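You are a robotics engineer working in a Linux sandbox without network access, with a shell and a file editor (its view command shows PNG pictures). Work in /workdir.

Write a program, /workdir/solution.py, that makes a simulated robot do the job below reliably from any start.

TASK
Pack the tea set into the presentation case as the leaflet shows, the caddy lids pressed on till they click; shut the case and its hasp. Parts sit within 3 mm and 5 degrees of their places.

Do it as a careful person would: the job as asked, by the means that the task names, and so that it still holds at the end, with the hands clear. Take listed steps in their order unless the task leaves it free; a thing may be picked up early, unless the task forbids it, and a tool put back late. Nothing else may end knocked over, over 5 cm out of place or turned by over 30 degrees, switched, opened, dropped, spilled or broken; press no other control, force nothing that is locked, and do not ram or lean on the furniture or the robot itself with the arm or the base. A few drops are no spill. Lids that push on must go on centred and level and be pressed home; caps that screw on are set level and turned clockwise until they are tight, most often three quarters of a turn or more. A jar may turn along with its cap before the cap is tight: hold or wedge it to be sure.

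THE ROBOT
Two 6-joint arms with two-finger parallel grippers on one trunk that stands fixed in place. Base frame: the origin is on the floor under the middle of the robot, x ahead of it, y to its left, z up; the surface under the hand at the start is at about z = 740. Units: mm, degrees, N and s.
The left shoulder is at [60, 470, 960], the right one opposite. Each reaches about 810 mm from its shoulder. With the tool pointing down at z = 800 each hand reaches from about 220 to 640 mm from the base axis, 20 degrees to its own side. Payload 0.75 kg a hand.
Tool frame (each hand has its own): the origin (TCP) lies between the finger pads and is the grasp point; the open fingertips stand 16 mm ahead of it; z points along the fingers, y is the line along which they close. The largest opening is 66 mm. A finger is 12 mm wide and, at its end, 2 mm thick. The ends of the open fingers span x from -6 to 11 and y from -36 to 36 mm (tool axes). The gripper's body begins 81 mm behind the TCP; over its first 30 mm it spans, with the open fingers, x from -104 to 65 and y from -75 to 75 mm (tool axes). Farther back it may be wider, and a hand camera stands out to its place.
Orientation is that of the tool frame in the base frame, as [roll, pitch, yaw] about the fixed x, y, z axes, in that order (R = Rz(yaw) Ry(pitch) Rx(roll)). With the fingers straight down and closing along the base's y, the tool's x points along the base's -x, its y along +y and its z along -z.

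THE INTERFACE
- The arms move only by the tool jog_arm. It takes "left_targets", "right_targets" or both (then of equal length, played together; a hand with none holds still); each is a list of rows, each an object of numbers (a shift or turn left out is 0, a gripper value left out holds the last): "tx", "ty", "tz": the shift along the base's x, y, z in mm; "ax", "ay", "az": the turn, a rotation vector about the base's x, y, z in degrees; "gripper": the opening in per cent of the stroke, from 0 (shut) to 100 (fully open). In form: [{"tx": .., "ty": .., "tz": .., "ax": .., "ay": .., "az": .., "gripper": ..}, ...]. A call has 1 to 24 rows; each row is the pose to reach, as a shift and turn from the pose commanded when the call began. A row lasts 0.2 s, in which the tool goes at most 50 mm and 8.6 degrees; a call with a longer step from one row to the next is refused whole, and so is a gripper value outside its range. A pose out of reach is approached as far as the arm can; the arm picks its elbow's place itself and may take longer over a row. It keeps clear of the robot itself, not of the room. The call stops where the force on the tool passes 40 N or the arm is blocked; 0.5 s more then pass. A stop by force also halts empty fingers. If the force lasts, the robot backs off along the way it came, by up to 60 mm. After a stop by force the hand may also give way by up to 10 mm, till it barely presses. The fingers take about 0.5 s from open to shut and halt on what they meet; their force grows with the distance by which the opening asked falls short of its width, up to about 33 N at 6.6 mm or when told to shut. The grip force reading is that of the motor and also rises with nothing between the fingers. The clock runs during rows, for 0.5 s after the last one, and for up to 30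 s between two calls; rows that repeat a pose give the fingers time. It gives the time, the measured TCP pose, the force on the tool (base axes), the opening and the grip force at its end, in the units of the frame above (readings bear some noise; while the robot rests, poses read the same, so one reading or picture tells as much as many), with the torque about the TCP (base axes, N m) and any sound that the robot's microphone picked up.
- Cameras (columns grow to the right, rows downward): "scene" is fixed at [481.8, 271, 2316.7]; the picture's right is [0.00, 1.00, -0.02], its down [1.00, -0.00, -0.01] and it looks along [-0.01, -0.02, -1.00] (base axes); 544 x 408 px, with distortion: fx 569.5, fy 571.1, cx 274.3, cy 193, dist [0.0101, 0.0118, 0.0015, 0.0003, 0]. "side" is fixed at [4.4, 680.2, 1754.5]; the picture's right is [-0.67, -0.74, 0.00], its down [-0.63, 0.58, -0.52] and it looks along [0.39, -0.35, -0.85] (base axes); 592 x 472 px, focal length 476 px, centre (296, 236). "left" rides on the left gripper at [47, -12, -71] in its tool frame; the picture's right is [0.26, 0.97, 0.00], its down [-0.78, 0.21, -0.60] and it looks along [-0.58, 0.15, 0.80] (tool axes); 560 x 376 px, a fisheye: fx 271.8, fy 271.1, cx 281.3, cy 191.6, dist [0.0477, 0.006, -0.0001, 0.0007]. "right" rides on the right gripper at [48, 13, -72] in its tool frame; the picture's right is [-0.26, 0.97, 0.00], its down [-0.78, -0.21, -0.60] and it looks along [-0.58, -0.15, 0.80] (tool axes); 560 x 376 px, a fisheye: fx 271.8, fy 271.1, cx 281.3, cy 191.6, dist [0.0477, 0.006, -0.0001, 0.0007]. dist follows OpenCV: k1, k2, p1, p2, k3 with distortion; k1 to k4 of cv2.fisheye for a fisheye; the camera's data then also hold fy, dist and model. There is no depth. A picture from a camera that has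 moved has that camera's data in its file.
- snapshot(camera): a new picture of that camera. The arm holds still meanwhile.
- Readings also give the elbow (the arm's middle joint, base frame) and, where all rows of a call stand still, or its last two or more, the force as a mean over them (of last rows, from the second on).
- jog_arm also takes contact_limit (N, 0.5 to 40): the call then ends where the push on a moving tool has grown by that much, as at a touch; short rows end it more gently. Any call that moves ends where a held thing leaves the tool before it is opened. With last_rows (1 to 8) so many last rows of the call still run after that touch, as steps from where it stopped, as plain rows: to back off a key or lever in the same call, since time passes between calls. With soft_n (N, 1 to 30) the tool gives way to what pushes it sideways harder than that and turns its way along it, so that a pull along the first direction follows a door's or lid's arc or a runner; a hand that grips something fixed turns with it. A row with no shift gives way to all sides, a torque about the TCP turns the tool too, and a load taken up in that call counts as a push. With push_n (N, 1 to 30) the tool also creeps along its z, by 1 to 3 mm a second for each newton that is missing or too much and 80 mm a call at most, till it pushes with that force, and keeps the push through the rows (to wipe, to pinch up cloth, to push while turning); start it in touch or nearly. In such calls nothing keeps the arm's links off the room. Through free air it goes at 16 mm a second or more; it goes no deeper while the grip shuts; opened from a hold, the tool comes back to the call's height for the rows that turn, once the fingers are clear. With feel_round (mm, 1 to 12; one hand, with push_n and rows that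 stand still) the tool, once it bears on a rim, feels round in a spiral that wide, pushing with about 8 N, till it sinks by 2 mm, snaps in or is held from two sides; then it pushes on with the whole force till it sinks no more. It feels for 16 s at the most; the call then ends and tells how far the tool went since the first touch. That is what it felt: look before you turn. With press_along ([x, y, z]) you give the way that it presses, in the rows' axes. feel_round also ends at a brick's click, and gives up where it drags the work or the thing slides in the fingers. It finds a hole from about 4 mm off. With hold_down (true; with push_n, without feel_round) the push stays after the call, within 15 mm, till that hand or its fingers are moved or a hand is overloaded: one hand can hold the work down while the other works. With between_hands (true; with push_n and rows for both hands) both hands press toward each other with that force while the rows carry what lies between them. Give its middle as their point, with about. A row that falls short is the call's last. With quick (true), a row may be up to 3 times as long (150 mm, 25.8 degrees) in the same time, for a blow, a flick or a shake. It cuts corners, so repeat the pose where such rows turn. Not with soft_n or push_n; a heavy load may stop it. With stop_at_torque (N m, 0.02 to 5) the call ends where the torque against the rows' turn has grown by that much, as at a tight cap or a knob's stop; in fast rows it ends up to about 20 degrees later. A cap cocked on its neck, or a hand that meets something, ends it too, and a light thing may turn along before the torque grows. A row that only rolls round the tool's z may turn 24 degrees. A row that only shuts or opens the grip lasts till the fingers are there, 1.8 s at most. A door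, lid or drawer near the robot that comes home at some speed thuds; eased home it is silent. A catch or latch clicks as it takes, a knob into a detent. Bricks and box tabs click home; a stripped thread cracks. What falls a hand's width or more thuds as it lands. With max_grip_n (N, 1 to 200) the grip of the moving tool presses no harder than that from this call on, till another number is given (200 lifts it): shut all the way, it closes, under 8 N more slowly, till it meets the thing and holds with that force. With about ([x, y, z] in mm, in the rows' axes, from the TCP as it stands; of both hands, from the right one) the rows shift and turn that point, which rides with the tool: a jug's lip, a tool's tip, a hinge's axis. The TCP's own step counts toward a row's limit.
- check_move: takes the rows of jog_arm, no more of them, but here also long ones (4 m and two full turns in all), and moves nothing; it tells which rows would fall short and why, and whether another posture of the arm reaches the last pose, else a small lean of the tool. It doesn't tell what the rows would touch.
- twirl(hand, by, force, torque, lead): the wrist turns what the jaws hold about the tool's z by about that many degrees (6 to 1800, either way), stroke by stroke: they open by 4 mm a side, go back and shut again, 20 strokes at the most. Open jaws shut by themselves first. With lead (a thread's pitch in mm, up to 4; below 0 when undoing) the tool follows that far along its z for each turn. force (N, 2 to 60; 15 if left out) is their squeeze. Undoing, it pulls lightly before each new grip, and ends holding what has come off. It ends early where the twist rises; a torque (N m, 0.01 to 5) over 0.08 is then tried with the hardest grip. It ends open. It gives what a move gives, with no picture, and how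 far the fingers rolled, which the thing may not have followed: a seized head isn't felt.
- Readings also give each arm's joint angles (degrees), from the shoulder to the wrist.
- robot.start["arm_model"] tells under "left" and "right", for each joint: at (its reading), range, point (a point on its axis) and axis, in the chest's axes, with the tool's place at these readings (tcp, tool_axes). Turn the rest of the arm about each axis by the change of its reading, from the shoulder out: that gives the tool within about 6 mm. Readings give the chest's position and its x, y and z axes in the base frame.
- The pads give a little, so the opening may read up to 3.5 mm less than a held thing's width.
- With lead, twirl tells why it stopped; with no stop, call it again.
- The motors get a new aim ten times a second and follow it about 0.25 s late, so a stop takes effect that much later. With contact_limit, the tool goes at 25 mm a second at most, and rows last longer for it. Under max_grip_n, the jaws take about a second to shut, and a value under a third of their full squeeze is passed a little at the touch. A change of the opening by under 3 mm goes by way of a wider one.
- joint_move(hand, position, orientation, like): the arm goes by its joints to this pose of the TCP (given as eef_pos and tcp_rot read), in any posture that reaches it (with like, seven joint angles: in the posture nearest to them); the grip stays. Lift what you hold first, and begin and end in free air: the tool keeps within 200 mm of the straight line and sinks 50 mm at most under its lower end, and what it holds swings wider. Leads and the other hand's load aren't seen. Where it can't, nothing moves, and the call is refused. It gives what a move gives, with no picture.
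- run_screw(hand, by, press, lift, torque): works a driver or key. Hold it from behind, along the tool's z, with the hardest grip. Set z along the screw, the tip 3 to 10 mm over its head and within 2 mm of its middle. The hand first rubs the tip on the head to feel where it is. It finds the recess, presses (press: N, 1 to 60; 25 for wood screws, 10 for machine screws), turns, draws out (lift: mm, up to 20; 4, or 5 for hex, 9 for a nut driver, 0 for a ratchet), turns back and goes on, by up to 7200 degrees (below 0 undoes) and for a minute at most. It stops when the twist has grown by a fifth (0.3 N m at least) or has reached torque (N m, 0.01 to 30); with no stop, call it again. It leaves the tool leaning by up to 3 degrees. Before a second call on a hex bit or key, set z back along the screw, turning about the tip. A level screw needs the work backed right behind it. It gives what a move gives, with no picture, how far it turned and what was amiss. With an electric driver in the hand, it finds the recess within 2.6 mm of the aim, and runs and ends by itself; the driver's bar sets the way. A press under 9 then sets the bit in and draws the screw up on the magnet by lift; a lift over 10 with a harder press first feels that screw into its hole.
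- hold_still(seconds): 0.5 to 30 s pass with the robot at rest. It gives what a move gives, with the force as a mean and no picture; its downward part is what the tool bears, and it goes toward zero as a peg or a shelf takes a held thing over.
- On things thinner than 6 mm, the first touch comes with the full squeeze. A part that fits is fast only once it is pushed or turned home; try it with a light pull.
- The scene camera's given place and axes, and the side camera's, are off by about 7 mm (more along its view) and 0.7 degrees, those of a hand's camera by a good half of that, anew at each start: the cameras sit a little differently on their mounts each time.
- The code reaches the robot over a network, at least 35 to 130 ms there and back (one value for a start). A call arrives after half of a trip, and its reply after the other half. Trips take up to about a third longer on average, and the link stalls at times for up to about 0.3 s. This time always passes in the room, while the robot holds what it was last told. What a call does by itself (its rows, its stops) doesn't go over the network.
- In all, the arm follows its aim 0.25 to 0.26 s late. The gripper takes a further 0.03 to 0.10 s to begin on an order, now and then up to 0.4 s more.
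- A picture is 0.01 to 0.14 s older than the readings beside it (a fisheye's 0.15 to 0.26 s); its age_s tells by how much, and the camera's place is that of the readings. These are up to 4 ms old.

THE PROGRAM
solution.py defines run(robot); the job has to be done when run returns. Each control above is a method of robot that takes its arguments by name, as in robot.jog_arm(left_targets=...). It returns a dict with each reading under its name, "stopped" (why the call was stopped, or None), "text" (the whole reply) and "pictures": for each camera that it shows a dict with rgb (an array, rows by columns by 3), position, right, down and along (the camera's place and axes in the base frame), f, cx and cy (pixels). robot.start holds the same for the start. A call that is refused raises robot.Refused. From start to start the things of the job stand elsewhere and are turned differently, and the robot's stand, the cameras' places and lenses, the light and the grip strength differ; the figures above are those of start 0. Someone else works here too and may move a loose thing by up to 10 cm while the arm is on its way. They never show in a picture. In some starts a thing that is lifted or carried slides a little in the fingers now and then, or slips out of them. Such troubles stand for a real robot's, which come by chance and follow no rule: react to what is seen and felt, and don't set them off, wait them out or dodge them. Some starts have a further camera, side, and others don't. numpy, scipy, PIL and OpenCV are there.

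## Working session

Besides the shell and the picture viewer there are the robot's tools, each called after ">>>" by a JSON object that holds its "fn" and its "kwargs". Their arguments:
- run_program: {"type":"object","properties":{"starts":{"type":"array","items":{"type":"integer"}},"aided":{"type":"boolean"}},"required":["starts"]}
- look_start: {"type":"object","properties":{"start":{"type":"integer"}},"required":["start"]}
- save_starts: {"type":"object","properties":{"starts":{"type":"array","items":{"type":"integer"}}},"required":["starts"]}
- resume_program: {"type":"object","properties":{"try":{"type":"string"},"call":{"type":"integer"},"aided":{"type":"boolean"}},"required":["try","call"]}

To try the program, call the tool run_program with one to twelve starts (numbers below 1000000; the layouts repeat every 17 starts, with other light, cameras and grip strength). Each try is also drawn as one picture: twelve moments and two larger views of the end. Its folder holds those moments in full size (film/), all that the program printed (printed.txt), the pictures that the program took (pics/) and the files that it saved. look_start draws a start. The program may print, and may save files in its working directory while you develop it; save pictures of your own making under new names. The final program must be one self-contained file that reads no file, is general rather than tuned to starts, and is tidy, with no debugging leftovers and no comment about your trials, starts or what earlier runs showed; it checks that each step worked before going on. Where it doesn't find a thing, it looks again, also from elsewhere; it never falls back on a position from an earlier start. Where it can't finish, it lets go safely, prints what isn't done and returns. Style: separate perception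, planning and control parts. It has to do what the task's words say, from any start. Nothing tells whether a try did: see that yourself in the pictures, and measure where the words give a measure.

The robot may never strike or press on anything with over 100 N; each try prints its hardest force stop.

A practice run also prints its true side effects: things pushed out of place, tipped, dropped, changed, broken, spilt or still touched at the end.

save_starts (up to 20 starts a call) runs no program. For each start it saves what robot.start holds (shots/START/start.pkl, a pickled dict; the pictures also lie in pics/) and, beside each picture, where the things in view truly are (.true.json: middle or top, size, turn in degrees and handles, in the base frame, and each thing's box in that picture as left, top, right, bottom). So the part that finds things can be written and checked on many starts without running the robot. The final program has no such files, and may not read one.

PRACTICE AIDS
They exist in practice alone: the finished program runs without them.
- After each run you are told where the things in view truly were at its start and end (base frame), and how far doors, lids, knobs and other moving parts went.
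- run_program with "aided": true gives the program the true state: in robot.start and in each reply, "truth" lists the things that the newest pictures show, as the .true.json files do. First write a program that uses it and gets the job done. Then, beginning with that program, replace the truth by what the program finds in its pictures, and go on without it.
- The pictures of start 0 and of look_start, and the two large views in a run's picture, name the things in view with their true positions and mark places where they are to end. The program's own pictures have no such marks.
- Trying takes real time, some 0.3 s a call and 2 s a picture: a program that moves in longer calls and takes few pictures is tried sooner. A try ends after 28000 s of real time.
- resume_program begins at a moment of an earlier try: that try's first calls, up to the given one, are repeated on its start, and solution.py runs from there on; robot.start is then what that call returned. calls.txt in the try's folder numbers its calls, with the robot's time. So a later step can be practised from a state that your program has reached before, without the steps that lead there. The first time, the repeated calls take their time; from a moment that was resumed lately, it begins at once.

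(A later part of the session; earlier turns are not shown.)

```bash
cd /workdir; cat src/o_handle.py src/o_shut.py
```

```text
# ======================================================================
# Control: taking parts and setting them down
# ======================================================================

GRIP_FORCE, FIRM_GRIP = 20.0, 32.0
TINS = (RED_CADDY, GREEN_CADDY) + CADDY_LIDS
SEEN = 0.45


class Handler:
    """Carries parts, one leg at a time."""

    def __init__(self, rig):
        self.rig, self.world, self.eyes = rig, rig.world, rig.eyes

    def carry(self, part, leg):
        if self.take(part, leg):
            self.put(leg.arm, leg.target)

    def take(self, part, leg):
        """Picks the part up, unless a close look shows that the grasp has to be planned anew."""
        arm, shape = leg.arm, part.shape
        self.rig.travel(arm, backed_off(part.T @ leg.grasp, HOVER), opening(shape, OPEN_PLAY))
        view = self.eyes.look(arm)
        seen = see_again(self.world, view, part)
        dev_view('hover', view, seen, part)  #DEV
        if seen.merit < SEEN:
            raise Lost(part, 'is not where it was')
        if shape.round:
            seen.T = pose(seen.T[:3, 3], turn_onto(part.T[:3, 2], seen.T[:3, 2]) @ part.T[:3, :3])
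        change, part.T = difference(seen.T, part.T), seen.T
        if norm(change[:3]) > 7.0 or norm(change[3:]) > 9.0:
            return False
        ahead = apply(inverse(leg.grasp), shape.body)
        if not arm.reach_in(part.T @ leg.grasp, min(21.0 - ahead[np.abs(ahead[:, 0]) < 16.0, 2].min(), HOVER)):
            raise Lost(part, 'cannot be reached as it was seen')
        arm.set_gap(0.0, max_grip_n=FIRM_GRIP if shape in TINS else GRIP_FORCE)
        say('   grip', arm.miss(part.T @ leg.grasp), 'gap', arm.gap, 'width', shape.width)  #DEV
        if not shape.width - 6.0 < arm.gap < shape.width + 3.0:
            raise Lost(part, 'is not between the fingers')
        hold = inverse(arm.pose) @ part.T
        hold[1, 3] -= apply(hold, UP * shape.grip[0])[1]
        sunk = max(float(self.world.ground(part.middle)) - part.T[2, 3], 0.0) if part.tilt < 35 else 0.0
        arm.carry(part, hold)
        arm.clicked = False
        arm.follow([shifted(arm.pose, UP * (24.0 + sunk))], CREEP, free=False)
        return True

    def put(self, arm, target):
        """Sets the arm's load down at the target; tells the world where it has come to rest."""
        for attempt in range(6):
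            seat = self.line_up(arm, target, attempt)
            if self.enter(arm, seat, target) and self.bring_home(arm, seat, target):
                return self.let_go(arm, target, seat)
            self.world.calibration.loosen('case', (2.0, 2.0, 0.7))
            arm.follow([shifted(seat, UP * (target.entry + 10.0))], CREEP, free=False)
        raise Trouble('the %s does not go into its place' % arm.load.shape.name)

    def aim(self, arm, target):
        """The tool's pose with the load on the target, as a function that follows what further looks reveal."""
        part, world = arm.load, self.world
        target = world.target_at(target.place) if target.place else target
        risks, poses = LegPlanner(self.rig, part).place_risks(arm, target, inverse(arm.hold)[None])
        say('   put risk %.2f' % risks.min())  #DEV
        if not np.isfinite(risks.min()):
            raise Trouble('the %s cannot be set down as it is held' % part.shape.name)
        rest = poses[risks.argmin(), 0] @ arm.hold
        in_case = inverse(world.case) @ rest
        return lambda: (world.case @ in_case if target.place else rest) @ inverse(arm.hold)

    def line_up(self, arm, target, attempt):
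        """Brings the load just over the target; gives the tool's pose with the load seated."""
        part, seat = arm.load, self.aim(arm, target)
        if not attempt:
            self.rig.travel(arm, shifted(seat(), UP * (target.entry + 20.0)))
        for looks in range(5):
            before, hold = seat(), arm.hold
            view = self.eyes.look(arm)
            dev_view('held', view, part, Part(part.shape, arm.pose @ hold))  #DEV
            if target.place and 'case' in view.astray:
                raise Trouble('the case is not where it was')
            change = difference(seat(), before)
            if norm(change[3:]) > 7.0:
                seat = self.aim(arm, target)
                self.rig.travel(arm, shifted(seat(), UP * (target.entry + 20.0)))
            elif not target.place or (looks or attempt) and norm(change[:3]) < 2.5:
                break
            else:
                arm.follow([shifted(seat(), UP * (target.entry + 8.0))], CREEP, rest=2)
        return seat()

    def enter(self, arm, seat, target):
        """Takes the load past the rim of its place; tells whether it has gone in, as far as its height can tell."""
        foot, stop = arm.hold[:3, 3], stop_height(arm, target)
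        path = way_in(self.rig, arm, seat, target)
        arm.follow(path[:1], CREEP, rest=2)
        arm.settle(path[0], 0.9 if target.place else 2.5, foot, 4)
        say('   above', arm.miss(path[0], foot), 'stop %.1f' % stop)  #DEV
        if not target.place:
            return True
        arm.follow(path[1:], (2.5, 2.5), free=False, rest=2)
        say('   entered', arm.miss(seat, foot), 'entry', target.entry, 'turn', difference(arm.pose, seat)[3:])  #DEV
        passed = max(target.entry - 4.0, stop + 1.5)
        if arm.height_over(seat) > passed:
            arm.descend(seat, max(target.entry - 9.0, stop - 0.5), 1000.0)
        return arm.height_over(seat) < passed

    def bring_home(self, arm, seat, target):
        """Takes the load the rest of its way down; tells whether it may be let go."""
        if target.place and arm.load.shape in CADDY_LIDS:
            return self.press_home(arm, seat)
        stop = stop_height(arm, target)
        if arm.height_over(seat) > stop + 1.5:
            arm.descend(seat, stop, stop + 2.0)
        return True

    def press_home(self, arm, seat):
        """Presses a caddy's lid down, harder and harder, till it clicks or goes astray; tells whether it has clicked."""
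        inward = -bearing(arm.linkage.azimuth(seat[:3, 3]))
        for depth in (1.0, 8.0, 16.0, 25.0, 35.0):
            if not arm.clicked:
                arm.follow([shifted(seat, depth * (0.25 * inward - UP))], (5.0, 4.0), free=False, rest=3)
            miss = arm.miss(seat, arm.hold[:3, 3])
            say('   pressed', depth, miss, arm.force, arm.clicked)  #DEV
            if arm.clicked or norm(miss[:2]) > 5.0 or not -3.5 < miss[2] < (4.5 if depth > 1.0 else 7.0):
                break
        arm.follow([arm.pose], CREEP, free=False, rest=2)
        self.world.calibration.loosen('case', (2.0, 2.0, 0.7))
        return arm.clicked

    def let_go(self, arm, target, seat):
        """Opens the fingers, backs off, and sees how the part has come to rest."""
        part, place, world = arm.load, target.place, self.world
        T, gap = seat @ arm.hold, opening(part.shape, RELEASE_PLAY)
        for _ in range(3):
            arm.set_gap(gap)
            if arm.gap > gap - 3.5:
                break
            say('   wedged', arm.gap, arm.height_over(seat))  #DEV
            arm.set_gap(0.0)
            arm.follow([shifted(arm.pose, 3.0 * UP)], CREEP, free=False, rest=2)
        arm.carry(None, None)
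        part.T, part.place = T if place else world.dropped(part.shape, T), place
        arm.back_off()
        if place:
            world.calibration.loosen('case', (0.7, 0.7, 0.25))
        view = self.eyes.look(arm)
        seen = see_packed(world, [view], part, place) if place else see_again(world, view, part)
        dev_view('left', view, seen, part)  #DEV
        if seen.merit < SEEN:
            part.place = None
            raise Lost(part, 'is not seen where it was set down')
        part.T, part.tries = seen.T, part.tries + bool(place)
        if place and part.shape not in CADDY_LIDS and not world.is_seated(part, place, 0.3 * (part.tries - 1)):
            part.place = None
        elif place:
            part.T = pose([*part.middle[:2], place.T[2, 3] + TABLE_Z], turn_z(heading(part.T[:3, 0])))


class Hauler:
    """Slides the case round to face the robot."""

    def __init__(self, rig):
        self.rig, self.world, self.handler = rig, rig.world, Handler(rig)

    def is_done(self):
        return is_handy(self.world) and not stranded(self.rig, self.world.case)

    def step(self):
        """Moves a part out of the case's way, or the case away from such a part, or else pulls the case along its way."""
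        way, blockers = way_round(self.world)
        blockers += [part for part in stranded(self.rig, self.world.case if is_handy(self.world) else way[-1])
                     if part not in blockers]
        say(' way', [(*T[:2, 3].round().tolist(), round(heading(T[:3, 0]))) for T in way[::4]], [p.shape.name for p in blockers])  #DEV

        def keep_out(points, radius):
            return np.min([case_clearance(way, points + UP * height).min(0) for height in (10.0, 55.0)], 0) < radius + 26.0

        if blockers:
            legs = {part: LegPlanner(self.rig, part).fetch(keep_out) for part in blockers}
            part = min(blockers, key=lambda part: legs[part].risk if legs[part] else np.inf)
            way = way_aside(self.world, part)
            if legs[part] and (legs[part].risk < RISKY or len(way) < 2):
                return self.handler.carry(part, legs[part])
        self.pull(way)

    def pull(self, way):
        haul, world = plan_haul(self.rig, way), self.world
        arm = haul.arm
        say(' haul', arm.side, haul.width, haul.grasp[:2, 3], 'lean %.0f' % lean_of(haul.grasp), len(haul.way), '%.2f' % haul.merit)  #DEV
        self.rig.travel(arm, backed_off(world.case @ haul.grasp, HOVER), haul.width + OPEN_PLAY)
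        if 'case' in self.rig.eyes.look(arm).astray or not arm.reach_in(world.case @ haul.grasp, 20.0):
            raise Trouble('the case is not where it was')
        arm.set_gap(0.0, max_grip_n=200.0)
        say('   grip', arm.miss(world.case @ haul.grasp), 'gap', arm.gap)  #DEV
        if abs(arm.gap - haul.width) > 6.0:
            raise Trouble('the case is not between the fingers')
        grasp, before = inverse(world.case) @ arm.pose, world.landmarks()
        goal = haul.way[-1] @ grasp
        arm.follow(haul.way @ grasp, (12.0, 3.0), free=False, rest=2)
        say('   pulled', difference(arm.pose, goal), arm.gap)  #DEV
        lag = np.clip(difference(goal, arm.pose) * vec(1, 1, 0, 0, 0, 1), -12.0, 12.0)
        arm.follow([moved(goal, 1.6 * lag)], (6.0, 2.0), free=False, rest=2)
        say('   pulled', difference(arm.pose, goal), arm.gap)  #DEV
        arm.follow([arm.pose], free=False)
        world.calibration.set_landmark('case', arm.pose @ inverse(grasp))
        world.follow(before)
        case = world.case  #DEV
        arm.set_gap(haul.width + OPEN_PLAY)
        arm.back_off()
        self.rig.get_bearings()
        say('   case', world.case[:2, 3], heading(world.case[:3, 0]), 'slip', difference(world.case, case))  #DEV


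class Closer:
    """Shuts the lid and its hasp."""

    def __init__(self, rig):
        self.rig, self.world, self.eyes = rig, rig.world, rig.eyes

    def lower_lid(self):
        rig, world = self.rig, self.world
        arm, sweep = plan_lid(rig)
        say(' lid', arm.side, 'lean %.0f %.0f' % tuple(lean_of(sweep[[0, -1]])))  #DEV
        poses = world.case @ sweep
        rig.travel(arm, poses[0] @ pose(-35.0 * UP), HASP_OPENING)
        view = self.eyes.look(arm)
        dev_note('hasp', view, world)  #DEV
        seen = see_hasp(world, view)
        if not seen:
            raise Trouble('the hasp is not where it should be')
        angle, shift = seen
        shift += (world.case @ (hasp_pose(world.lid_angle, angle) - lid_pose(world.lid_angle)) @ np.r_[HASP_PINCH, 1.0])[:3]
        poses[:, :3, 3] += np.linspace(1.0, -0.5, len(poses)).clip(0.0)[:, None] * shift
        world.lid_touched = True
        arm.follow(poses[:1], CREEP, rest=2)
        arm.settle(poses[0], 1.5, tries=2)
        arm.set_gap(0.0, max_grip_n=GRIP_FORCE)
        say('   pinched', arm.gap, arm.miss(poses[0]))  #DEV
        if abs(arm.gap - 2 * HASP_HALF) > 5.0:
            raise Trouble('the hasp is not between the fingers')
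        arm.follow(poses[1:], free=False)
        say('   led', arm.gap, difference(arm.pose, poses[-1]), arm.force)  #DEV
        dev_snap(rig, arm)  #DEV
        arm.set_gap(HASP_OPENING)
        arm.back_off()
        world.lid_angle = 0.0
        rig.get_bearings()

    def push_hasp(self):
        rig, world = self.rig, self.world
        arm, sweep = plan_hasp(rig)
        say(' hasp', arm.side, 'lean %.0f' % lean_of(sweep[0]))  #DEV
        self.check_hasp(arm)
        if world.hasp_shut:
            return
        rig.travel(arm, world.case @ sweep[0] @ pose(-35.0 * UP), 0.0)
        arm.follow(world.case @ np.vstack([sweep, [shifted(sweep[-1], vec(0.0, 3.0, 0.0))]]), CREEP, free=False, rest=2)
        say('   pushed', difference(arm.pose, world.case @ sweep[-1]), arm.force)  #DEV
        arm.back_off()
        world.calibration.loosen('case', (3.0, 3.0, 1.0))
        self.check_hasp(arm)

    def check_hasp(self, arm):
        self.rig.travel(arm, hasp_viewpoint(self.rig, arm), FULL_GAP)
        view = self.eyes.look(arm)
        dev_note('hasp', view, self.world)  #DEV
        seen = see_hasp(self.world, view)
        if 'case' in view.astray or not seen:
            raise Trouble('the case or its hasp is not where it was')
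        self.world.hasp_shut = seen[0] > 84.0
```

```bash
cd /workdir; cat src/i_world.py src/j_eyes.py
```

```text
# ======================================================================
# Perception: what stands where
# ======================================================================

class Solid:
    """An obstacle: a distance function in the frame T, and points that enclose it."""

    def __init__(self, T, distance, points):
        self.to_own, self.distance = inverse(T), distance
        points = apply(T, points)
        self.low, self.high = points.min(0), points.max(0)


def block(low, high, T=np.eye(4)):
    low, high = vec(*low), vec(*high)
    return Solid(T, lambda points: box_distance(points, low, high), box_points(low, high))


def leaning_board(corners):
    """The leaflet as an obstacle: it stands on the near side of its outline and leans back."""
    along = np.roll(corners, -1, 0) - corners
    normals = unit(np.cross(along, UP))
    normals *= np.sign(np.sum(normals * (corners - corners.mean(0)), 1))[:, None]
    normals[:, 2] = 0.3 * np.maximum(-normals[:, 0], 0.0)
    offsets = np.sum(normals * corners, 1) + 10.0
    return Solid(pose(), lambda points: np.max(points @ normals.T - offsets, -1),
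                 np.vstack([corners - 20.0, corners + vec(20, 20, 320)]))


class World:
    """The case, the boards, the leaflet and the parts, as far as they have been seen."""

    def __init__(self, calibration):
        self.calibration = calibration
        self.board_names, self.leaflet, self.parts, self.unknown = [], None, [], []
        self.lid_angle, self.lid_touched, self.hasp_shut = LID_OPEN, False, False
        self.middle = None

    @property
    def case(self):
        return self.calibration.landmark('case')

    @property
    def lid(self):
        return self.case @ lid_pose(self.lid_angle)

    @property
    def boards(self):
        return [self.calibration.landmark(name) for name in self.board_names]

    def landmarks(self):
        return {name: self.calibration.landmark(name) for name in ['case'] + self.board_names}

    def behind_case(self, eye, points, margin=0.0):
        """Whether the lid, or for points beside it the case's lower half, stands in the line of sight."""
        return crosses_box(self.lid, LID_BOX, eye, points, margin) | (
            crosses_box(self.case, CASE_BOX, eye, points, margin) & ~self.over_case(points, 1.0))

    def landmark_outline(self, name, eye):
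        """The edges of a landmark, in its own frame, that the case leaves in sight."""
        if name == 'case' and not self.lid_angle:
            return shut_case_outline(eye)
        edges = (case_outline if name == 'case' else board_outline)(eye)
        T = self.calibration.landmark(name)
        return edges[~self.behind_case(apply(T, eye), apply(T, edges.point), 2.5)]

    def survey_from_above(self, view):
        """Finds the case, the boards and the leaflet afresh in an overhead view."""
        yaws, lid_angles = np.arange(0, 360, 8), [LID_OPEN]
        if self.lid_touched:
            yaws, lid_angles = heading(self.case[:3, 0]) + np.arange(-32, 33, 8), [0.0, 45.0, 60.0, 75.0, 88.0, LID_OPEN]
        seen, boards = spot_case(view, yaws, lid_angles), spot_boards(view)
        if not seen or len(boards) < 2:
            return False
        case, self.lid_angle = seen
        before, self.board_names = self.landmarks() if self.board_names else {}, ['left board', 'right board']
        for name, T in zip(['case'] + self.board_names, [case] + boards):
            self.calibration.set_landmark(name, T)
        self.follow(before)
        self.update_leaflet(view)
        self.middle = (boards[0][:3, 3] + boards[1][:3, 3]) / 2
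        return True

    def update_leaflet(self, view):
        """Takes the leaflet's outline from an overhead view, unless that shows less of it than an earlier one."""
        def area(corners):
            return 0.0 if corners is None else cv2.contourArea(np.float32(corners[:, :2]))

        corners = spot_leaflet(view)
        if area(corners) > 0.9 * area(self.leaflet):
            self.leaflet = corners

    def in_work_area(self, points):
        offset = points - self.middle
        inside = (offset[..., 0] > -TABLE_NEAR - 3) & (offset[..., 0] < 400) & (offset[..., 1] > -595) & (offset[..., 1] < 575)
        if self.leaflet is not None:
            inside &= leaning_board(self.leaflet).distance(points) > 0
        return inside

    def over_case(self, points, margin=0.0):
        return np.all(np.abs(apply(inverse(self.case), points)[..., :2]) < CASE_HALF + margin, -1)

    def ground(self, points):
        """The height of what lies under the points: the table, a board or the case's insert."""
        height = np.full(np.shape(points)[:-1], TABLE_Z)
        for T in self.boards:
            height[np.all(np.abs(apply(inverse(T), points)[..., :2]) < BOARD_HALF, -1)] += BOARD_THICK
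        return np.where(self.over_case(points), TABLE_Z + INSERT_TOP, height)

    def dropped(self, shape, T):
        """The pose at which the shape, lowered straight, meets the ground."""
        points = apply(T, shape.body)
        return shifted(T, UP * np.max(self.ground(points) - points[:, 2]))

    def follow(self, before):
        """Parts go along with the landmark that bears them; before has the landmarks' earlier poses."""
        for name, T in before.items():
            change, half = self.calibration.landmark(name) @ inverse(T), CASE_HALF if name == 'case' else BOARD_HALF
            for part in self.parts:
                if np.all(np.abs(apply(inverse(T), part.middle)[:2]) < half):
                    part.T = change @ part.T

    def packed(self, place):
        return next((part for part in self.parts if part.place is place), None)

    def beneath(self, place):
        """The packed parts on which the one at this place stands."""
        return [self.packed(place.base)] + self.beneath(place.base) if place and place.base else []

    def target_at(self, place):
        """The target at a place; where the part stands on another, it goes halfway toward that one's middle."""
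        T = self.case @ place.T
        if place.base:
            off = apply(self.packed(place.base).T, UP * place.base.shape.height) - T[:3, 3]
            T = shifted(T, off * vec(1, 1, 0) * (1.0 if place.shape in CADDY_LIDS else 0.5))
        return Target(T, place)

    def is_seated(self, part, place, leeway=0.0):
        """Whether the part is seen to sit at the place, both in the case and on the part that bears it."""
        goal, shape = self.case @ place.T, part.shape
        middles = [goal[:3, 3]] + [base.middle for base in self.beneath(place)[:1]]
        aside = max(norm((part.middle - middle)[:2]) for middle in middles)
        raised = apply(part.T, shape.body[shape.body[:, 2] == 0.0])[:, 2].max() - goal[2, 3]
        turned = 0.0 if shape.round else abs(wrap(2 * (heading(part.T[:3, 0]) - heading(goal[:3, 0])))) / 2
        say('   judged', part.middle - apply(goal, shape.middle), 'tilt %.1f turned %.1f aside %.1f raised %.1f' % (part.tilt, turned, aside, raised))  #DEV
        return max(aside - (2.9 if place.base else 3.6), raised - 5.0, max(part.tilt, turned) - 5.0) < leeway

    def missing(self):
        """The shape of each part of the set that has not been found."""
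        return [shape for shape, count in TEA_SET.items()
                for _ in range(count - sum(part.shape is shape for part in self.parts))]

    def case_hulls(self):
        return [apply(self.case, box_points(*CASE_BOX, 6)), apply(self.lid, box_points(*LID_BOX, 6))]

    def covers(self):
        """Convex things that may hide the landmarks."""
        return [hull for part in self.parts for hull in part.hulls()]

    def case_solids(self, T=None):
        """The case's lower half and its lid, as it stands or at the pose T."""
        T = self.case if T is None else T
        return [Solid(T, case_distance, box_points(*CASE_BOX)),
                Solid(T @ lid_pose(self.lid_angle), lid_distance, np.vstack([box_points(*LID_BOX), box_points(*HASP_BOX)]))]

    def part_solids(self, but=()):
        return [Solid(part.T, part.shape.distance, np.vstack(part.shape.hulls)) for part in self.parts if part not in but] + [
            block(spot - vec(28, 28, 7), spot + vec(28, 28, 52)) for spot in self.unknown]

    def grounds(self, case=None):
        """What parts stand on: the table, the boards and the case's lower half."""
        return [block((self.middle[0] - TABLE_NEAR - 15, -1500, 0), (1500, 1500, TABLE_Z)), self.case_solids(case)[0]] + [
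            Solid(T, board_distance, box_points(vec(*-BOARD_HALF, 0), vec(*BOARD_HALF, BOARD_THICK))) for T in self.boards]

    def furniture(self):
        """The robot's stand, the wall shelf and the linen at the table's right end, and the leaflet."""
        x, y = self.middle[:2]
        solids = [block((-300, -700, 0), (176, 700, 872)), block((x - 305, -1500, 1240), (1500, y - 690, 2000)),
                  block((x - 200, -1500, 0), (1500, y - 600, TABLE_Z + 35))]
        return solids + ([] if self.leaflet is None else [leaning_board(self.leaflet)])

    def obstacles(self, but=()):
        return self.furniture() + self.case_solids()[1:] + self.part_solids(but)

    def solids(self, but=()):
        return self.grounds() + self.obstacles(but)

    def hidden_at(self, view, point, but=()):
        """The pixels in which something may hide a part at the point."""
        mask = np.zeros_like(view.hidden)
        case, lid = self.case_hulls()
        if not self.over_case(point, 10.0):
            ahead = point + np.linspace(0, 1, 40)[:, None] * (view.eye - point)
            for solid, hull in zip(self.case_solids(), (case, lid)):
                if solid.distance(apply(solid.to_own, ahead)).min() < 30.0 and self.behind(view, point, solid):
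                    paint_hull(mask, view, hull)
        sight = unit(point - view.eye)
        for part in self.parts:
            offset = part.middle - point
            if part not in but and offset @ sight < -5.0 and norm(np.cross(offset, sight)) < 100.0:
                for hull in part.hulls():
                    paint_hull(mask, view, hull)
        return grown(mask, 2) | view.hidden

    @staticmethod
    def behind(view, point, solid):
        """Whether the way from the point to the camera leads toward the solid."""
        here, nearer = solid.distance(apply(solid.to_own, [point, point + 20.0 * unit(view.eye - point)]))
        return nearer < here + 3.0


class Eyes:
    """Takes pictures, and places their cameras by the edges of the case and the boards."""

    def __init__(self, robot, world):
        self.robot, self.world, self.calibration = robot, world, world.calibration
        pictures = robot.start['pictures']
        self.gains = {camera: white_balance(pictures[camera]) for camera in ('scene',) + SIDES}
        self.blank = {side: self._seat(side, pictures[side], robot.start[side + '_finger_gap']) for side in SIDES}

    def _seat(self, side, picture, gap):
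        """Finds the camera's place on the hand; gives a view that knows how far each pixel is from being hidden."""
        calibration = self.calibration
        view = View(picture, calibration.mount(side))
        calibration.seat_camera(side, camera_seat(view, gap))
        calibration.observe(view, lambda x: calibration.mount(side, x),
                            [(lambda eye: finger_outline(gap), lambda x: small_poses(0 * x[..., :6]), view.hidden)], (2, 2))
        free = np.pad(1 - (view.hidden | finger_mask(view, pose(), FULL_GAP)), 1)
        view.inset = cv2.distanceTransform(free, cv2.DIST_L2, 3)[1:-1, 1:-1]
        return view

    def _place(self, name):
        return lambda x: self.calibration.landmark(name, x)

    def _shapes(self, names, hidden):
        return [(lambda eye, name=name: self.world.landmark_outline(name, eye), self._place(name), hidden)
                for name in names]

    def _covered(self, view, margin):
        covered = np.zeros_like(view.hidden)
        for points in self.world.covers():
            paint_hull(covered, view, points)
        return grown(covered, margin) | view.hidden

    def overhead(self, picture=None):
        picture = picture or self.robot.snapshot(camera='scene')['pictures']['scene']
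        return View(picture, self.calibration.mount('scene'), self.gains['scene'])

    def find_landmarks(self):
        """Finds the case and the boards afresh from above; gives the view."""
        view = self.overhead()
        if not self.world.survey_from_above(view):
            raise Trouble('the case or a board is not in sight')
        before = self.world.landmarks()
        self.calibration.observe(view, lambda x: self.calibration.mount('scene', x),
                                 self._shapes(before, self._covered(view, 1)), (4, 3, 2, 2))
        self.world.follow(before)
        self.world.update_leaflet(view)
        return view

    def look(self, arm):
        """A view from the arm's camera; it also tells how the part in the hand sits there."""
        calibration, side = self.calibration, arm.side
        picture = self.robot.snapshot(camera=side)['pictures'][side]
        arm.angles = arm.linkage.solve(camera_pose(picture) @ inverse(calibration.base[side]))[0]
        view = View(picture, arm.pose @ calibration.mount(side), self.gains[side])
        view.side, view.angles = side, arm.angles
        view.hidden |= finger_mask(view, arm.pose, arm.gap)
        gilded = np.zeros_like(view.hidden)
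        paint_hull(gilded, view, self.world.case_hulls()[0])
        view.labels[(gilded > 0) & (view.labels == BOARD)] = GREY
        if arm.load:
            seen = see_in_hand(view, arm.pose, arm.load.shape, arm.hold)
            arm.load.merit = seen.merit
            arm.carry(arm.load, inverse(arm.pose) @ seen.T)
        before = self.world.landmarks()
        self.locate(view)
        if view.astray:
            for name in view.astray:
                calibration.loosen(name, (6.0, 6.0, 2.0))
            self.locate(view)
        self.world.follow(before)
        arm.carry(arm.load, arm.hold)
        return view

    def locate(self, view):
        """Places a hand's view by the landmarks and learns from it, unless they are not where they should be.

        Afterwards view.astray names the landmarks that were not, and view.anchor is the case's pose.
        """
        calibration, world = self.calibration, self.world

        def camera(x):
            return calibration.tool(view.side, view.angles, x) @ calibration.mount(view.side, x)

        view.place(camera(calibration.x))
        covered = self._covered(view, 4)
        names, doubt = [], 0.0
        for name, T in world.landmarks().items():
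            points = apply(T, world.landmark_outline(name, apply(inverse(T), view.eye)).point)
            points = points[sample(covered, view.project(points), 1, cv2.INTER_NEAREST) == 0]
            if len(points) >= 6:
                names.append(name)
                doubt = max(doubt, calibration.doubt(view, camera, self._place(name), points[::4]))
        guesses = [None] if names else []
        if doubt > 12.0:
            guesses += [calibration.explain_turn(camera, view.T[:3, :3] @ rotvec) for rotvec in rough_turns(view, world)]
        reaches = [reach for reach in (20, 14, 10, 7) if reach < 3 * doubt] + [5, 3, 2, 2]
        before, fits = calibration.state(), []
        for guess in guesses:
            counts = calibration.observe(view, camera, self._shapes(names, covered), reaches, guess)
            fits.append((np.sum(counts, 0) @ vec(1.0, -0.62), dict(zip(names, counts)), calibration.state()))
            calibration.restore(before)
            if np.sum(counts, 0) @ vec(1.0, -0.85) > 0.0 and fits[-1][0] > 25.0:
                break
        merit, view.support, after = max(fits, key=lambda fit: fit[0], default=(0.0, {}, before))
        view.astray = [name for name, (agreeing, visible) in view.support.items()
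                       if agreeing < (0.6 if name == 'case' else 0.5) * visible - 8]
        if not view.astray and (doubt < 20.0 or merit > 12.0):
            calibration.restore(after)
        view.place(camera(calibration.x))
        view.anchor = world.case
        height, width = view.hidden.shape
        ground = view.on_level(np.mgrid[1.5:width:4, 1.5:height:4].T, TABLE_Z)
        view.cluttered = grown(cv2.resize(np.uint8(~world.in_work_area(ground)), (width, height)), 3)

    def relocate(self, view):
        """Places an earlier view anew, by what has been learnt since."""
        before = self.calibration.state()
        self.calibration.forget_slack(view.side, 0.0)
        self.locate(view)
        self.calibration.restore(before)
        view.place(self.world.case @ inverse(view.anchor) @ view.T)
```

```bash
cd /workdir; cat src/j_find.py src/j_track.py
```

```text
# ======================================================================
# Perception: finding the parts in several views
# ======================================================================

SHAPES_OF_MATERIAL = [((BROWN,), 0.5, (SAUCER,)), ((RED, RUST), 0.01, (RED_CADDY, RED_LID)),
                      ((GREEN, OLIVE), 0.01, (GREEN_CADDY, GREEN_LID)),
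                      ((GREY, DARK), 0.5, (CUP, TEAPOT, PITCHER, INFUSER, SIEVE, POT_LID))]
SURE = 0.7
SLIDING = spread(2, 2, 0.02, 0.01, 0.01, 0.01)
LYING_FLAT, LYING_TILTED, CAUGHT = spread(8, 8, 0.05, 0.02, 0.02, 10), spread(8, 8, 2, 6, 6, 10), spread(8, 8, 8, 10, 10, 10)


class Sunk:
    """A shape as it shows when it is sunk into something up to a level; up is the upright in its frame."""

    def __init__(self, shape, up, level):
        self.shape, self.up, self.level, self.middle, self.core = shape, up, level, shape.middle, self

    def outline(self, eye):
        edges = self.shape.outline(eye)
        return edges[edges.point @ self.up > self.level]


class Footprints:
    """What some views show just above the ground, in the cells of a grid."""
    cell = 3.0

    def __init__(self, world, views, low, high):
        self.world, self.views = world, views
        grid = np.stack(np.meshgrid(*(np.arange(a, b, self.cell) for a, b in zip(low, high)), [0.0], indexing='ij'), -1)
        self.shape, self.points = grid.shape[:2], grid.reshape(-1, 3)
        self.points[:, 2] = world.ground(self.points) + 7.0
        self.open = world.in_work_area(self.points)
        self.pixels = [view.project(self.points) for view in views]
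        self.labels = np.array([sample(view.labels, uv, DARK, cv2.INTER_NEAREST) for view, uv in zip(views, self.pixels)])
        distances = np.array([np.linalg.norm(self.points - view.eye, axis=1) for view in views])
        self.weights = np.float32(np.clip(330.0 / distances, 0, 1) ** 2 * (distances < 520.0))
        for view, weights in zip(views, self.weights):
            weights *= view.shows(self.points) & ~world.behind_case(view.eye, self.points, 4.0)
        self.inside_case = world.over_case(self.points, 4.0)
        clutter = np.uint8(~self.open | ~self.bare() & (self.weights.sum(0) > 0)).reshape(self.shape)
        wide = cv2.morphologyEx(np.pad(clutter, 40, 'edge'), cv2.MORPH_OPEN, cv2.getStructuringElement(cv2.MORPH_ELLIPSE, (39, 39)))
        self.open &= wide[40:-40, 40:-40].ravel() == 0
        for part in world.parts:
            self.explain(part)

    def explain(self, part):
        """Leaves out the pixels that show this part."""
        for view, pixels, weights in zip(self.views, self.pixels, self.weights):
            mask = np.zeros_like(view.hidden)
            for hull in part.hulls():
                paint_hull(mask, view, hull)
            if mask.any():
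                weights *= sample(grown(mask, 2), pixels, 0, cv2.INTER_NEAREST) == 0

    def share(self, kinds, cells=slice(None)):
        return np.sum(self.weights[:, cells] * among(self.labels[:, cells], kinds), 0)

    def bare(self):
        share = np.where(self.inside_case, self.share((LINING, BAMBOO, NAVY, BOARD, DARK)), self.share((TABLE, BOARD, BAMBOO)))
        return share > 0.3 * self.weights.sum(0)

    def spots(self):
        """Gives the middles of unexplained patches, the widest first, each with the shapes that its colours allow."""
        while True:
            total = self.weights.sum(0)
            taken = np.uint8(self.open & (total > 0.2) & ~self.bare()).reshape(self.shape)
            width = cv2.distanceTransform(np.pad(taken, 1), cv2.DIST_L2, 5)[1:-1, 1:-1] * self.cell
            if width.max() < 8.5:
                return
            spot = self.points[cv2.GaussianBlur(width, (0, 0), 1.0).argmax()]
            away = np.linalg.norm((self.points - spot)[:, :2], axis=1)
            near = (away < 25.0) & (taken.ravel() > 0)
            self.open &= away > max(width.max(), 15.0)
            yield spot, [shape for kinds, least, shapes in SHAPES_OF_MATERIAL for shape in shapes
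                         if self.share(kinds, near).sum() > least * total[near].sum()]

    def scoop(self):
        """The rough pose of the longish patch that is yellower than the boards, or None."""
        yellow = np.zeros(len(self.points))
        for view, pixels, labels, weights in zip(self.views, self.pixels, self.labels, self.weights):
            level = np.log(sample(view.image, pixels) + 3)
            yellow += weights * (level[:, 1] - level[:, 2]) * among(labels, (BOARD, BAMBOO, LINING))
        yellow = yellow / (self.weights.sum(0) + 1e-3) + 0.07 * (self.points[:, 2] < TABLE_Z + 10.0)
        yellow = np.float32(np.clip(yellow - 0.33, 0, 0.12) / 0.12 * (self.open & ~self.inside_case)).reshape(self.shape)
        offsets = self.cell * np.moveaxis(np.indices((49, 49)) - 24.0, 0, -1)
        best = (0.35, None)
        for yaw in range(0, 180, 5):
            beyond = np.max(np.abs(offsets @ turn_z(yaw)[:2, :2]) - vec(SCOOP.half_length, SCOOP.radius), -1)
            inner, outer = beyond < 0, (beyond > 3) & (beyond < 12)
            merit = cv2.filter2D(yellow, -1, np.float32(inner / inner.sum() - outer / outer.sum()),
                                 borderType=cv2.BORDER_CONSTANT)
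            if merit.max() > best[0]:
                best = (merit.max(), pose(self.points[merit.argmax()] - 7.0 * UP, turn_z(yaw)))
        return best[1]


def best_sights(world, views, spot, count, but=()):
    """The views that show the spot best, each with the pixels in which something may hide it."""
    around = spot + 25.0 * np.vstack([np.eye(3), -np.eye(3)[:2], 2 * UP])
    merits = [np.mean(view.shows(around) & ~world.behind_case(view.eye, around)) ** 2 * view.scale_at(spot)
              for view in views]
    return [(views[i], world.hidden_at(views[i], spot + 10.0 * UP, but))
            for i in np.argsort(merits)[::-1][:count] if merits[i] > 0.55 * max(merits)]


def resting_poses(world, shape, spot):
    """Ways in which the shape may rest with its middle over the spot, each with the information that it holds."""
    ring = Edges.circle(spot, 30.0, ANY_CHANGE, 24)
    levels = world.ground(ring.point)

    def over_spot(R):
        return pose(spot - R @ shape.middle, R)

    for level in np.unique(levels):
        for tilt in shape.tilts:
            for yaw in range(0, 360, 30) if tilt % 180 else [0]:
                T = over_spot(turn_z(yaw) @ turn([0, tilt, 0]))
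                points = apply(T, shape.body)
                lowest = points[:, 2].min(where=points[:, 0] > min(world.middle[0] - TABLE_NEAR, spot[0] - 5.0), initial=np.inf)
                yield shifted(T, UP * (level - lowest)), LYING_TILTED if tilt % 180 else LYING_FLAT
    if np.ptp(levels):
        downhill = unit((levels.mean() - levels) @ ring.outward)
        for tilt in (12, 25):
            yield world.dropped(shape, over_spot(turn(np.cross(UP, downhill) * tilt))), LYING_TILTED
    if world.over_case(spot, 10.0):
        top = max([TABLE_Z + INSERT_TOP] + [apply(part.T, UP * part.shape.height)[2] for part in world.parts
                                            if norm((part.middle - spot)[:2]) < 45.0])
        for tilt, yaw in [(0, 0)] + [(tilt, yaw) for tilt in (15, 30, 50) for yaw in range(0, 360, 45)]:
            T = over_spot(turn_z(yaw) @ turn([0, tilt, 0]))
            for level in np.arange(top, TABLE_Z + INSERT_TOP - 0.6 * shape.height, -8.0):
                yield shifted(T, UP * (level - apply(T, shape.body)[:, 2].min())), CAUGHT


def scoop_rests(world, T):
    """Ways in which the scoop may rest about the pose T: level, or with one end on something higher."""
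    level = pose(T[:3, 3], turn_z(heading(T[:3, 0])))
    poses = [world.dropped(SCOOP, level @ pose(R=turn([0, pitch, 0]))) for pitch in np.arange(-12, 12.1, 0.5)]
    lowest = min(poses, key=lambda T: T[2, 3])
    prior = LYING_FLAT if lowest[2, 2] > 0.9999 else spread(8, 8, 0.3, 0.5, 0.5, 10)
    return [(shifted(lowest, lowest[:3, 1] * side), prior) for side in (0.0, 2.5, -2.5)]


def evidence(view, hidden, edges, uv, normals):
    """How well the picture bears out each edge sample at the pixels uv (up to 1), and whether it can tell."""
    seen = sample(hidden, uv, 1, cv2.INTER_NEAREST) == 0
    step = normals * max(1.5, 1.8 * view.scale_at(edges.point.mean(0)))
    inner, outer = np.log(sample(view.image, np.stack([uv - step, uv + step])) + 10)
    sharp = np.clip(strength(outer - inner, edges.change) / 0.3, -0.5, 1.0)
    within = np.maximum(view.holds(uv - step, edges.inside), sharp * (edges.inside >= MIRROR))
    bounds = np.maximum(within - view.holds(uv + step, edges.inside), np.where(view.lenient(edges, uv), 0.7 * sharp, -1.0))
    return seen * np.where(edges.inside > 0, bounds, sharp), seen


def contrast(shape, T, sights, shifts):
    """For each shift of the shape, roughly the share of its edges that the pictures have."""
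    gain, count = np.zeros(len(shifts)), 8.0
    middle = apply(T, shape.middle)
    for view, hidden in sights:
        edges = shape.outline(apply(inverse(T), view.eye))[::2].placed(T)
        if len(edges):
            uv, normals = view.trace(edges)
            uv = uv + (view.project(middle + shifts) - view.project(middle))[:, None]
            gains, seen = evidence(view, hidden, edges, uv, normals)
            gain, count = gain + gains.sum(1), count + seen.sum(1)
    return gain / count


def aim_teapot(T, sights):
    """The teapot's pose, turned about its axis till its spout and its handle lie on those in the pictures."""
    def merit(T):
        total = 0.0
        for view, hidden in sights:
            edges = TEAPOT.tubes(apply(inverse(T), view.eye)).placed(T)
            if len(edges):
                gains, seen = evidence(view, hidden, edges, *view.trace(edges))
                total += gains.sum() - 0.3 * seen.sum()
        return total

    return max((T @ pose(R=turn_z(angle)) for angle in np.arange(0.0, 360.0, 2.5)), key=merit)


def merit_of(shape, T, sights):
    """The share of the shape's edges that the pictures have, where each view may be a little off."""
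    fits = [refine(shape.outline, [sight], T, SLIDING, (3, 2)) for sight in sights]
    return sum(fit.agreeing for fit in fits) / (sum(fit.visible for fit in fits) + 10.0)


def best_rest(shape, starts, sights):
    """The part that results from the most promising of some (pose, information) to start from."""
    def fitted(shape, T, prior):
        reaches = (7, 5, 4, 3, 2) if sights[0][0].scale_at(T[:3, 3]) > 1.3 else (4, 3, 2)
        T = refine(shape.outline, sights, T, prior, (12, 9, 9, 7, 5) * (prior is CAUGHT) + reaches).T
        return Part(shape, T, merit_of(shape, T, sights) + 0.04 * (T[2, 2] > 0.999)), prior

    part, prior = max((fitted(shape.core, *start) for start in starts), key=lambda fit: fit[0].merit)
    return fitted(shape, aim_teapot(part.T, sights), prior)[0] if shape is TEAPOT else part


def identify(world, sights, spot, shapes):
    """For each shape that may lie at the spot, the part that best explains the views."""
    slant = np.mean([(view.eye - spot) / (view.eye - spot)[2] for view, _ in sights], 0) - UP
    grid = cube_grid(45.0, 2.5)
    grid = grid[grid[:, 2] == 0]
    parts, best_rough = {}, 0.0
    for upright in (True, False):
        guesses = {shape: [] for shape in shapes}
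        for shape in shapes:
            reach = slant * 0.45 * shape.height
            along = np.clip(grid @ reach / (reach @ reach + 1e-6), -1, 1)
            shifts = grid[np.linalg.norm(grid - along[:, None] * reach, axis=1) < 13.0]
            for T, prior in resting_poses(world, shape, spot + 0.9 * reach):
                if upright == (T[2, 2] > 0.999):
                    merits = contrast(shape.core, T, sights[:3], shifts)
                    guesses[shape].append((merits.max(), shifted(T, shifts[merits.argmax()]), prior))
                    best_rough = max(best_rough, merits.max())
        for shape in shapes:
            starts = [guess[1:] for guess in sorted(guesses[shape], key=lambda guess: -guess[0])[:4 + len(guesses[shape]) // 20]
                      if guess[0] > max(best_rough - 0.22, 0.2)]
            if starts:
                part = best_rest(shape, starts, sights)
                parts[shape] = max(part, parts.get(shape, part), key=lambda part: part.merit)
        if any(part.merit > SURE + 0.06 for part in parts.values()):
            break
    return parts


def find_parts(world, views, low, high):
    """The parts that the set still lacks, as far as the views show them between two corners; and the spots in doubt."""
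    footprints = Footprints(world, views, low, high)
    missing, spots = world.missing(), []
    for spot, shapes in footprints.spots():
        shapes = [shape for shape in shapes if shape in missing]
        if not shapes:
            continue
        parts = identify(world, best_sights(world, views, spot, 4), spot, shapes)
        spots.append((spot, parts))
        best = max(parts.values(), key=lambda part: part.merit, default=None)
        if best and best.merit > 0.45:
            footprints.explain(best)
    merits = np.array([[parts[shape].merit if shape in parts else 0.0 for shape in missing] for _, parts in spots])
    found, doubtful = [], dict(enumerate(spot for spot, _ in spots))
    for i, k in zip(*linear_sum_assignment(merits.reshape(len(spots), len(missing)), maximize=True)):
        if merits[i, k] > 0.45:
            part = spots[i][1][missing[k]]
            found.append(part)
            if part.merit > max([SURE] + [other.merit + 0.04 for other in spots[i][1].values() if other is not part]):
                del doubtful[i]
    T = footprints.scoop() if SCOOP in missing else None
    if T is not None:
        found.append(best_rest(SCOOP, scoop_rests(world, T), best_sights(world, views, T[:3, 3], 3)))
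    return found, [doubtful[i] for i in sorted(doubtful, key=lambda i: -merits[i].max(initial=0.0))]


# ======================================================================
# Perception: a known part in one close view
# ======================================================================

def disc(reach, step):
    """Level shifts up to the reach."""
    axis = np.arange(-(reach // step), reach // step + 1) * step
    shifts = np.stack(np.meshgrid(axis, axis, [0.0]), -1).reshape(-1, 3)
    return shifts[np.linalg.norm(shifts, axis=1) <= reach]


def see_again(world, view, part, reach=14.0):
    """The part as the view shows it, within reach of where it was and resting as it did."""
    shape, shifts = part.shape, disc(reach, 1.5)
    sights = [(view, world.hidden_at(view, part.middle, [part]))]
    turns = [0.0] if shape is not SCOOP and abs(part.T[2, 2]) > 0.9 else [0.0, -9.0, 9.0]
    prior = spread(8, 8, 0.7, 0.02, 0.02, 10) if abs(part.T[2, 2]) > 0.9999 else LYING_TILTED
    starts = []
    for angle in turns:
        T = turned_about(part.T, part.middle, turn_z(angle))
        starts.append((shifted(T, shifts[contrast(shape.core, T, sights, shifts).argmax()]), prior))
    return best_rest(shape, starts, sights)


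def see_packed(world, views, part, place):
    """The part as the views show it at its place, or caught on the way there."""
    top = apply(part.T, UP * part.shape.height)
    sights = [(view, world.hidden_at(view, top, [part] + world.beneath(place))) for view in views]
    shifts, best = disc(6.0, 1.5), Part(part.shape, part.T)
    for lift in np.linspace(0.0, place.entry, 2 + int(place.entry / 9.0)):
        shape, T = Sunk(part.shape, UP, place.sunk + 1.0 - lift if place.sunk else -1.0), shifted(part.T, UP * lift)
        T = shifted(T, shifts[contrast(shape, T, sights, shifts).argmax()] * (lift > 0))
        seen = best_rest(shape, [(T, spread(4, 4, 3, 5, 5, 6))], sights)
        if seen.merit > best.merit + 0.04:
            best = Part(part.shape, seen.T, seen.merit)
    return best


def see_in_hand(view, tool, shape, hold):
    """The part as the view shows it between the fingers; hold is the pose that it should have in the tool's frame."""
    T, sights = tool @ hold, [(view, view.hidden)]
    pad = apply(T, UP * shape.grip[0])
    at_pad = np.kron(np.eye(2), tool[:3, :3].T)
    at_pad[:3, 3:] = tool[:3, :3].T @ np.radians(np.cross(np.eye(3), pad - T[:3, 3])).T
    prior = at_pad.T @ spread(2, 0.6, 2, 2, 5, 3) @ at_pad
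    best = Part(shape, T, 0.4)
    for shift, reaches in ((0.0, ()), (2.0, ()), (-2.0, ()), (0.0, (14, 10))):
        fit = refine(shape.outline, sights, shifted(T, shift * T[:3, 2]), prior, reaches + (6, 4, 3, 2), T)
        if fit.support > best.merit + 0.02 * (abs(shift) + len(reaches)):
            best = Part(shape, fit.T, fit.support)
    shifts, least = disc(9.0, 1.5)[:, [0, 2, 1]] @ tool[:3, :3].T, best.merit + 0.15
    for angle in sorted(range(-84, 85, 12), key=abs):
        if best.merit > SURE:
            break
        start = turned_about(T, pad, turn(angle * tool[:3, 1]))
        start = shifted(start, shifts[contrast(shape, start, sights, shifts).argmax()])
        fit = refine(shape.outline, sights, start, prior, (9, 6, 4, 3, 2))
        if fit.support > max(best.merit, least):
            best = Part(shape, fit.T, fit.support)
    return best


def see_hasp(world, view):
    """The hasp's angle as the view shows it, and its shift from where it should be; or None."""
    brass = np.uint8((view.image @ np.float32(YELLOWER) > 0.2 * view.image[..., 1] + 2.0) & (view.hidden == 0))
    contours = cv2.findContours(brass, cv2.RETR_EXTERNAL, cv2.CHAIN_APPROX_SIMPLE)[0]
    patches = [np.float32(cv2.convexHull(contour)[:, 0]) for contour in contours if cv2.contourArea(contour) > 300]
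    best = (0.5, None)
    for angle in range(-40, 91, 2):
        corners = apply(world.case @ hasp_pose(world.lid_angle, angle), HASP_PLATE)
        plate, middle = np.float32(view.project(corners)), corners.mean(0)
        for patch in patches:
            here, there = centroid(plate), centroid(patch)
            shift = (view.rays(there) - view.rays(here)) * norm(middle - view.eye)
            common = cv2.intersectConvexConvex(plate + np.float32(there - here), patch)[0]
            merit = common / (cv2.contourArea(plate) + cv2.contourArea(patch) - common) - 0.02 * norm(shift)
            if merit > best[0]:
                best = (merit, (angle, shift))
    say('   hasp', best)  #DEV
    return best[1]


def centroid(polygon):
    moments = cv2.moments(polygon)
    return vec(moments['m10'], moments['m01']) / (moments['m00'] + 1e-9)
```

```bash
cd /workdir; grep -n '#DEV' src/f_layout.py src/i_world.py src/j_track.py src/l_grasp.py; cat exp/rec.py exp/wrap.py; grep -n -i "held up" -B12 -A6 runs/025_start0/log.txt | cut -c1-200
```

```text
src/f_layout.py:76:    say('   case seen', [(round(f[0]), f[2]) for f in fits])  #DEV
src/i_world.py:146:        say('   judged', part.middle - apply(goal, shape.middle), 'tilt %.1f turned %.1f aside %.1f raised %.1f' % (part.tilt, turned, aside, raised))  #DEV
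src/j_track.py:81:    say('   hasp', best)  #DEV
src/l_grasp.py:287:        say('   way', way, np.round(rooms, 1))  #DEV

# ---------------- development wrapper (not part of the final program)
import pickle as _pickle
np.set_printoptions(suppress=True, precision=1, linewidth=200)
_LOGF = open('log.txt', 'w')
def say(*a):
    print(*a, file=_LOGF, flush=True)
class Recorder:
    def __init__(s, robot):
        s._r = robot; s.start = robot.start; s.Refused = robot.Refused; s.n = 0; s.last = robot.start
        s._f = open('calls.pkl', 'wb'); s._put('start', {}, robot.start)
    def _put(s, name, kw, o):
        o = dict(o)
        if o.get('pictures'):
            o['pictures'] = {c: dict(p, rgb=cv2.imencode('.png', np.asarray(p['rgb'])[..., :3], [cv2.IMWRITE_PNG_COMPRESSION, 1])[1].tobytes()) for c, p in o['pictures'].items()}
        _pickle.dump((name, kw, o), s._f); s._f.flush()
    def __getattr__(s, name):
        f = getattr(s._r, name)
        def call(**kw):
            o = f(**kw); s.n += 1; s._put(name, kw, o); s.last = o if 'time_s' in o else s.last
            extra = {k: v for k, v in o.items() if not k.startswith(('left_', 'right_', 'chest')) and k not in ('text', 'pictures', 'truth', 'time_s', 'stops so far') and 'allow a turn' not in k and not k.startswith('stopped in') and v}
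            if extra: say('   call', s.n, name, extra)
            return o
        return call
    def note(s, kind, **k):
        _pickle.dump(('note', dict(k, kind=kind, n=s.n), {}), s._f); s._f.flush()

class _Saver(_pickle.Pickler):
    def persistent_id(s, o):
        if isinstance(o, Recorder): return ('robot',)
        if isinstance(o, type) and globals().get(o.__name__) is o and o.__module__ == Recorder.__module__: return ('g', o.__name__)
        if isinstance(o, (Turned, Scoop)): return ('s', o.name)
        if isinstance(o, Place): return ('p', o.name)
class _Loader(_pickle.Unpickler):
    def persistent_load(s, k):
        if k[0] == 'robot': return s.robot
        if k[0] == 'g': return globals()[k[1]]
        return next(x for x in (TEA_SET if k[0] == 's' else PLACES) if x.name == k[1])
_DEV = {}
def checkpoint(job, label=''):
    robot = _DEV['robot']; n = robot.n + _DEV.get('base', 0)
    say('== checkpoint', n, label, 't', robot.last['time_s'], 'cpu %.0f' % time.process_time())
    import gzip
    for v in job.rig.eyes.blank.values(): v.image = v.raw = v.labels = None; v.inset = np.round(v.inset)
    with gzip.open('ck%d.pkl' % n, 'wb', 1) as f: _Saver(f, 4).dump(job)
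def load_checkpoint(path, robot):
    import gzip
    L = _Loader(gzip.open(path, 'rb')); L.robot = robot
    return L.load()
def dev_begin(robot):
    "gives the recorder and the resumed job, if any"
    import os, re
    robot = _DEV['robot'] = Recorder(robot); job = None
    if robot.start['time_s'] > 0:
        run, n = open('/workdir/resume.txt').read().split()
        _DEV['base'] = int(n); job = load_checkpoint('/workdir/runs/%s/ck%s.pkl' % (run, n), robot)
    return robot, job
def dev_view(kind, view, seen, was):
    robot = _DEV['robot']; d = difference(seen.T, was.T)
    say('   %s #%d %s merit %.2f d %s tilt %.1f' % (kind, robot.n, seen.shape.name, seen.merit, d, seen.tilt), {k[0]: '%d/%d' % tuple(v) for k, v in view.support.items()}, view.astray or '')
    robot.note('view', what=kind, shape=seen.shape.name, T=seen.T, was=was.T, cam=view.T, merit=seen.merit, hidden=np.packbits(view.hidden))
def dev_note(kind, view, world):
    robot = _DEV['robot']
    say('   %s #%d' % (kind, robot.n), {k[0]: '%d/%d' % tuple(v) for k, v in getattr(view, 'support', {}).items()}, getattr(view, 'astray', '') or '')
    robot.note('lidview', what=kind, cam=view.T, case=world.case, lid=world.lid_angle, hidden=np.packbits(view.hidden))
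def dev_snap(rig, arm):
    side = arm.side
    picture = rig.robot.snapshot(camera=side)['pictures'][side]
    dev_note('snap', View(picture, arm.pose @ rig.calibration.mount(side)), rig.world)
    if 'side' in _DEV.get('cams', ()): rig.robot.snapshot(camera='side')
def dev_trouble(e):
    import traceback
    say('!! trouble:', e, '' if isinstance(e, Trouble) else traceback.format_exc())
    _DEV['troubles'] = _DEV.get('troubles', 0) + 1
    if _DEV['troubles'] > _DEV.get('most', 7): raise SystemError('too many troubles')
1-== checkpoint 0 finding the parts t 0.0 cpu 3
2-   case seen [(67672, 100.0)]
3-   case seen [(81864, 100.0)]
4-  stock [('teapot', np.float64(0.68), array([352., 538., 773.]), 0), ('cup', np.float64(0.69), array([624.,  -5., 757.]), 0), ('cup', np.float64(0.69), array([ 689., -184.,  757.]), 0), ('cup', np.f
5-  stock [('cup', np.float64(0.66), array([ 688., -184.,  757.]), 0)] unsure 0 spots 0 missing []
6-== checkpoint 53 turning the case toward the robot t 141.8 cpu 40
7- way [(502.0, 179.0, -10), (494.0, 170.0, -27), (494.0, 170.0, -50), (494.0, 170.0, -73), (489.0, 160.0, -90)] ['sieve', 'green caddy', 'cup']
8-   hover #55 green caddy merit 0.41 d [-0.5  2.  -0.2 -0.  -0.   1.7] tilt 0.0 {'l': '78/81'} 
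9-!! trouble: the green caddy is not where it was 
10-   case seen [(82448, 100.0)]
11-   call 84 jog_arm {'stopped': 'stopped in row 5 (right hand): the arm was blocked (upper arm on something outside); the commanded pose is now the measured one', 'hardest press of base, trunk or ar
12:!! trouble: the right arm was held up on its way 
13-   call 85 jog_arm {'hardest press of base, trunk or arm so far': '37 N'}
14-   call 86 jog_arm {'hardest press of base, trunk or arm so far': '37 N'}
15-   case seen [(82568, 100.0)]
16-== checkpoint 87 turning the case toward the robot t 214.1 cpu 50
17- way [(502.0, 179.0, -10), (478.0, 168.0, -21), (478.0, 168.0, -44), (478.0, 168.0, -67), (478.0, 168.0, -90)] ['sieve', 'cup']
18-   call 88 jog_arm {'hardest press of base, trunk or arm so far': '37 N'}
```

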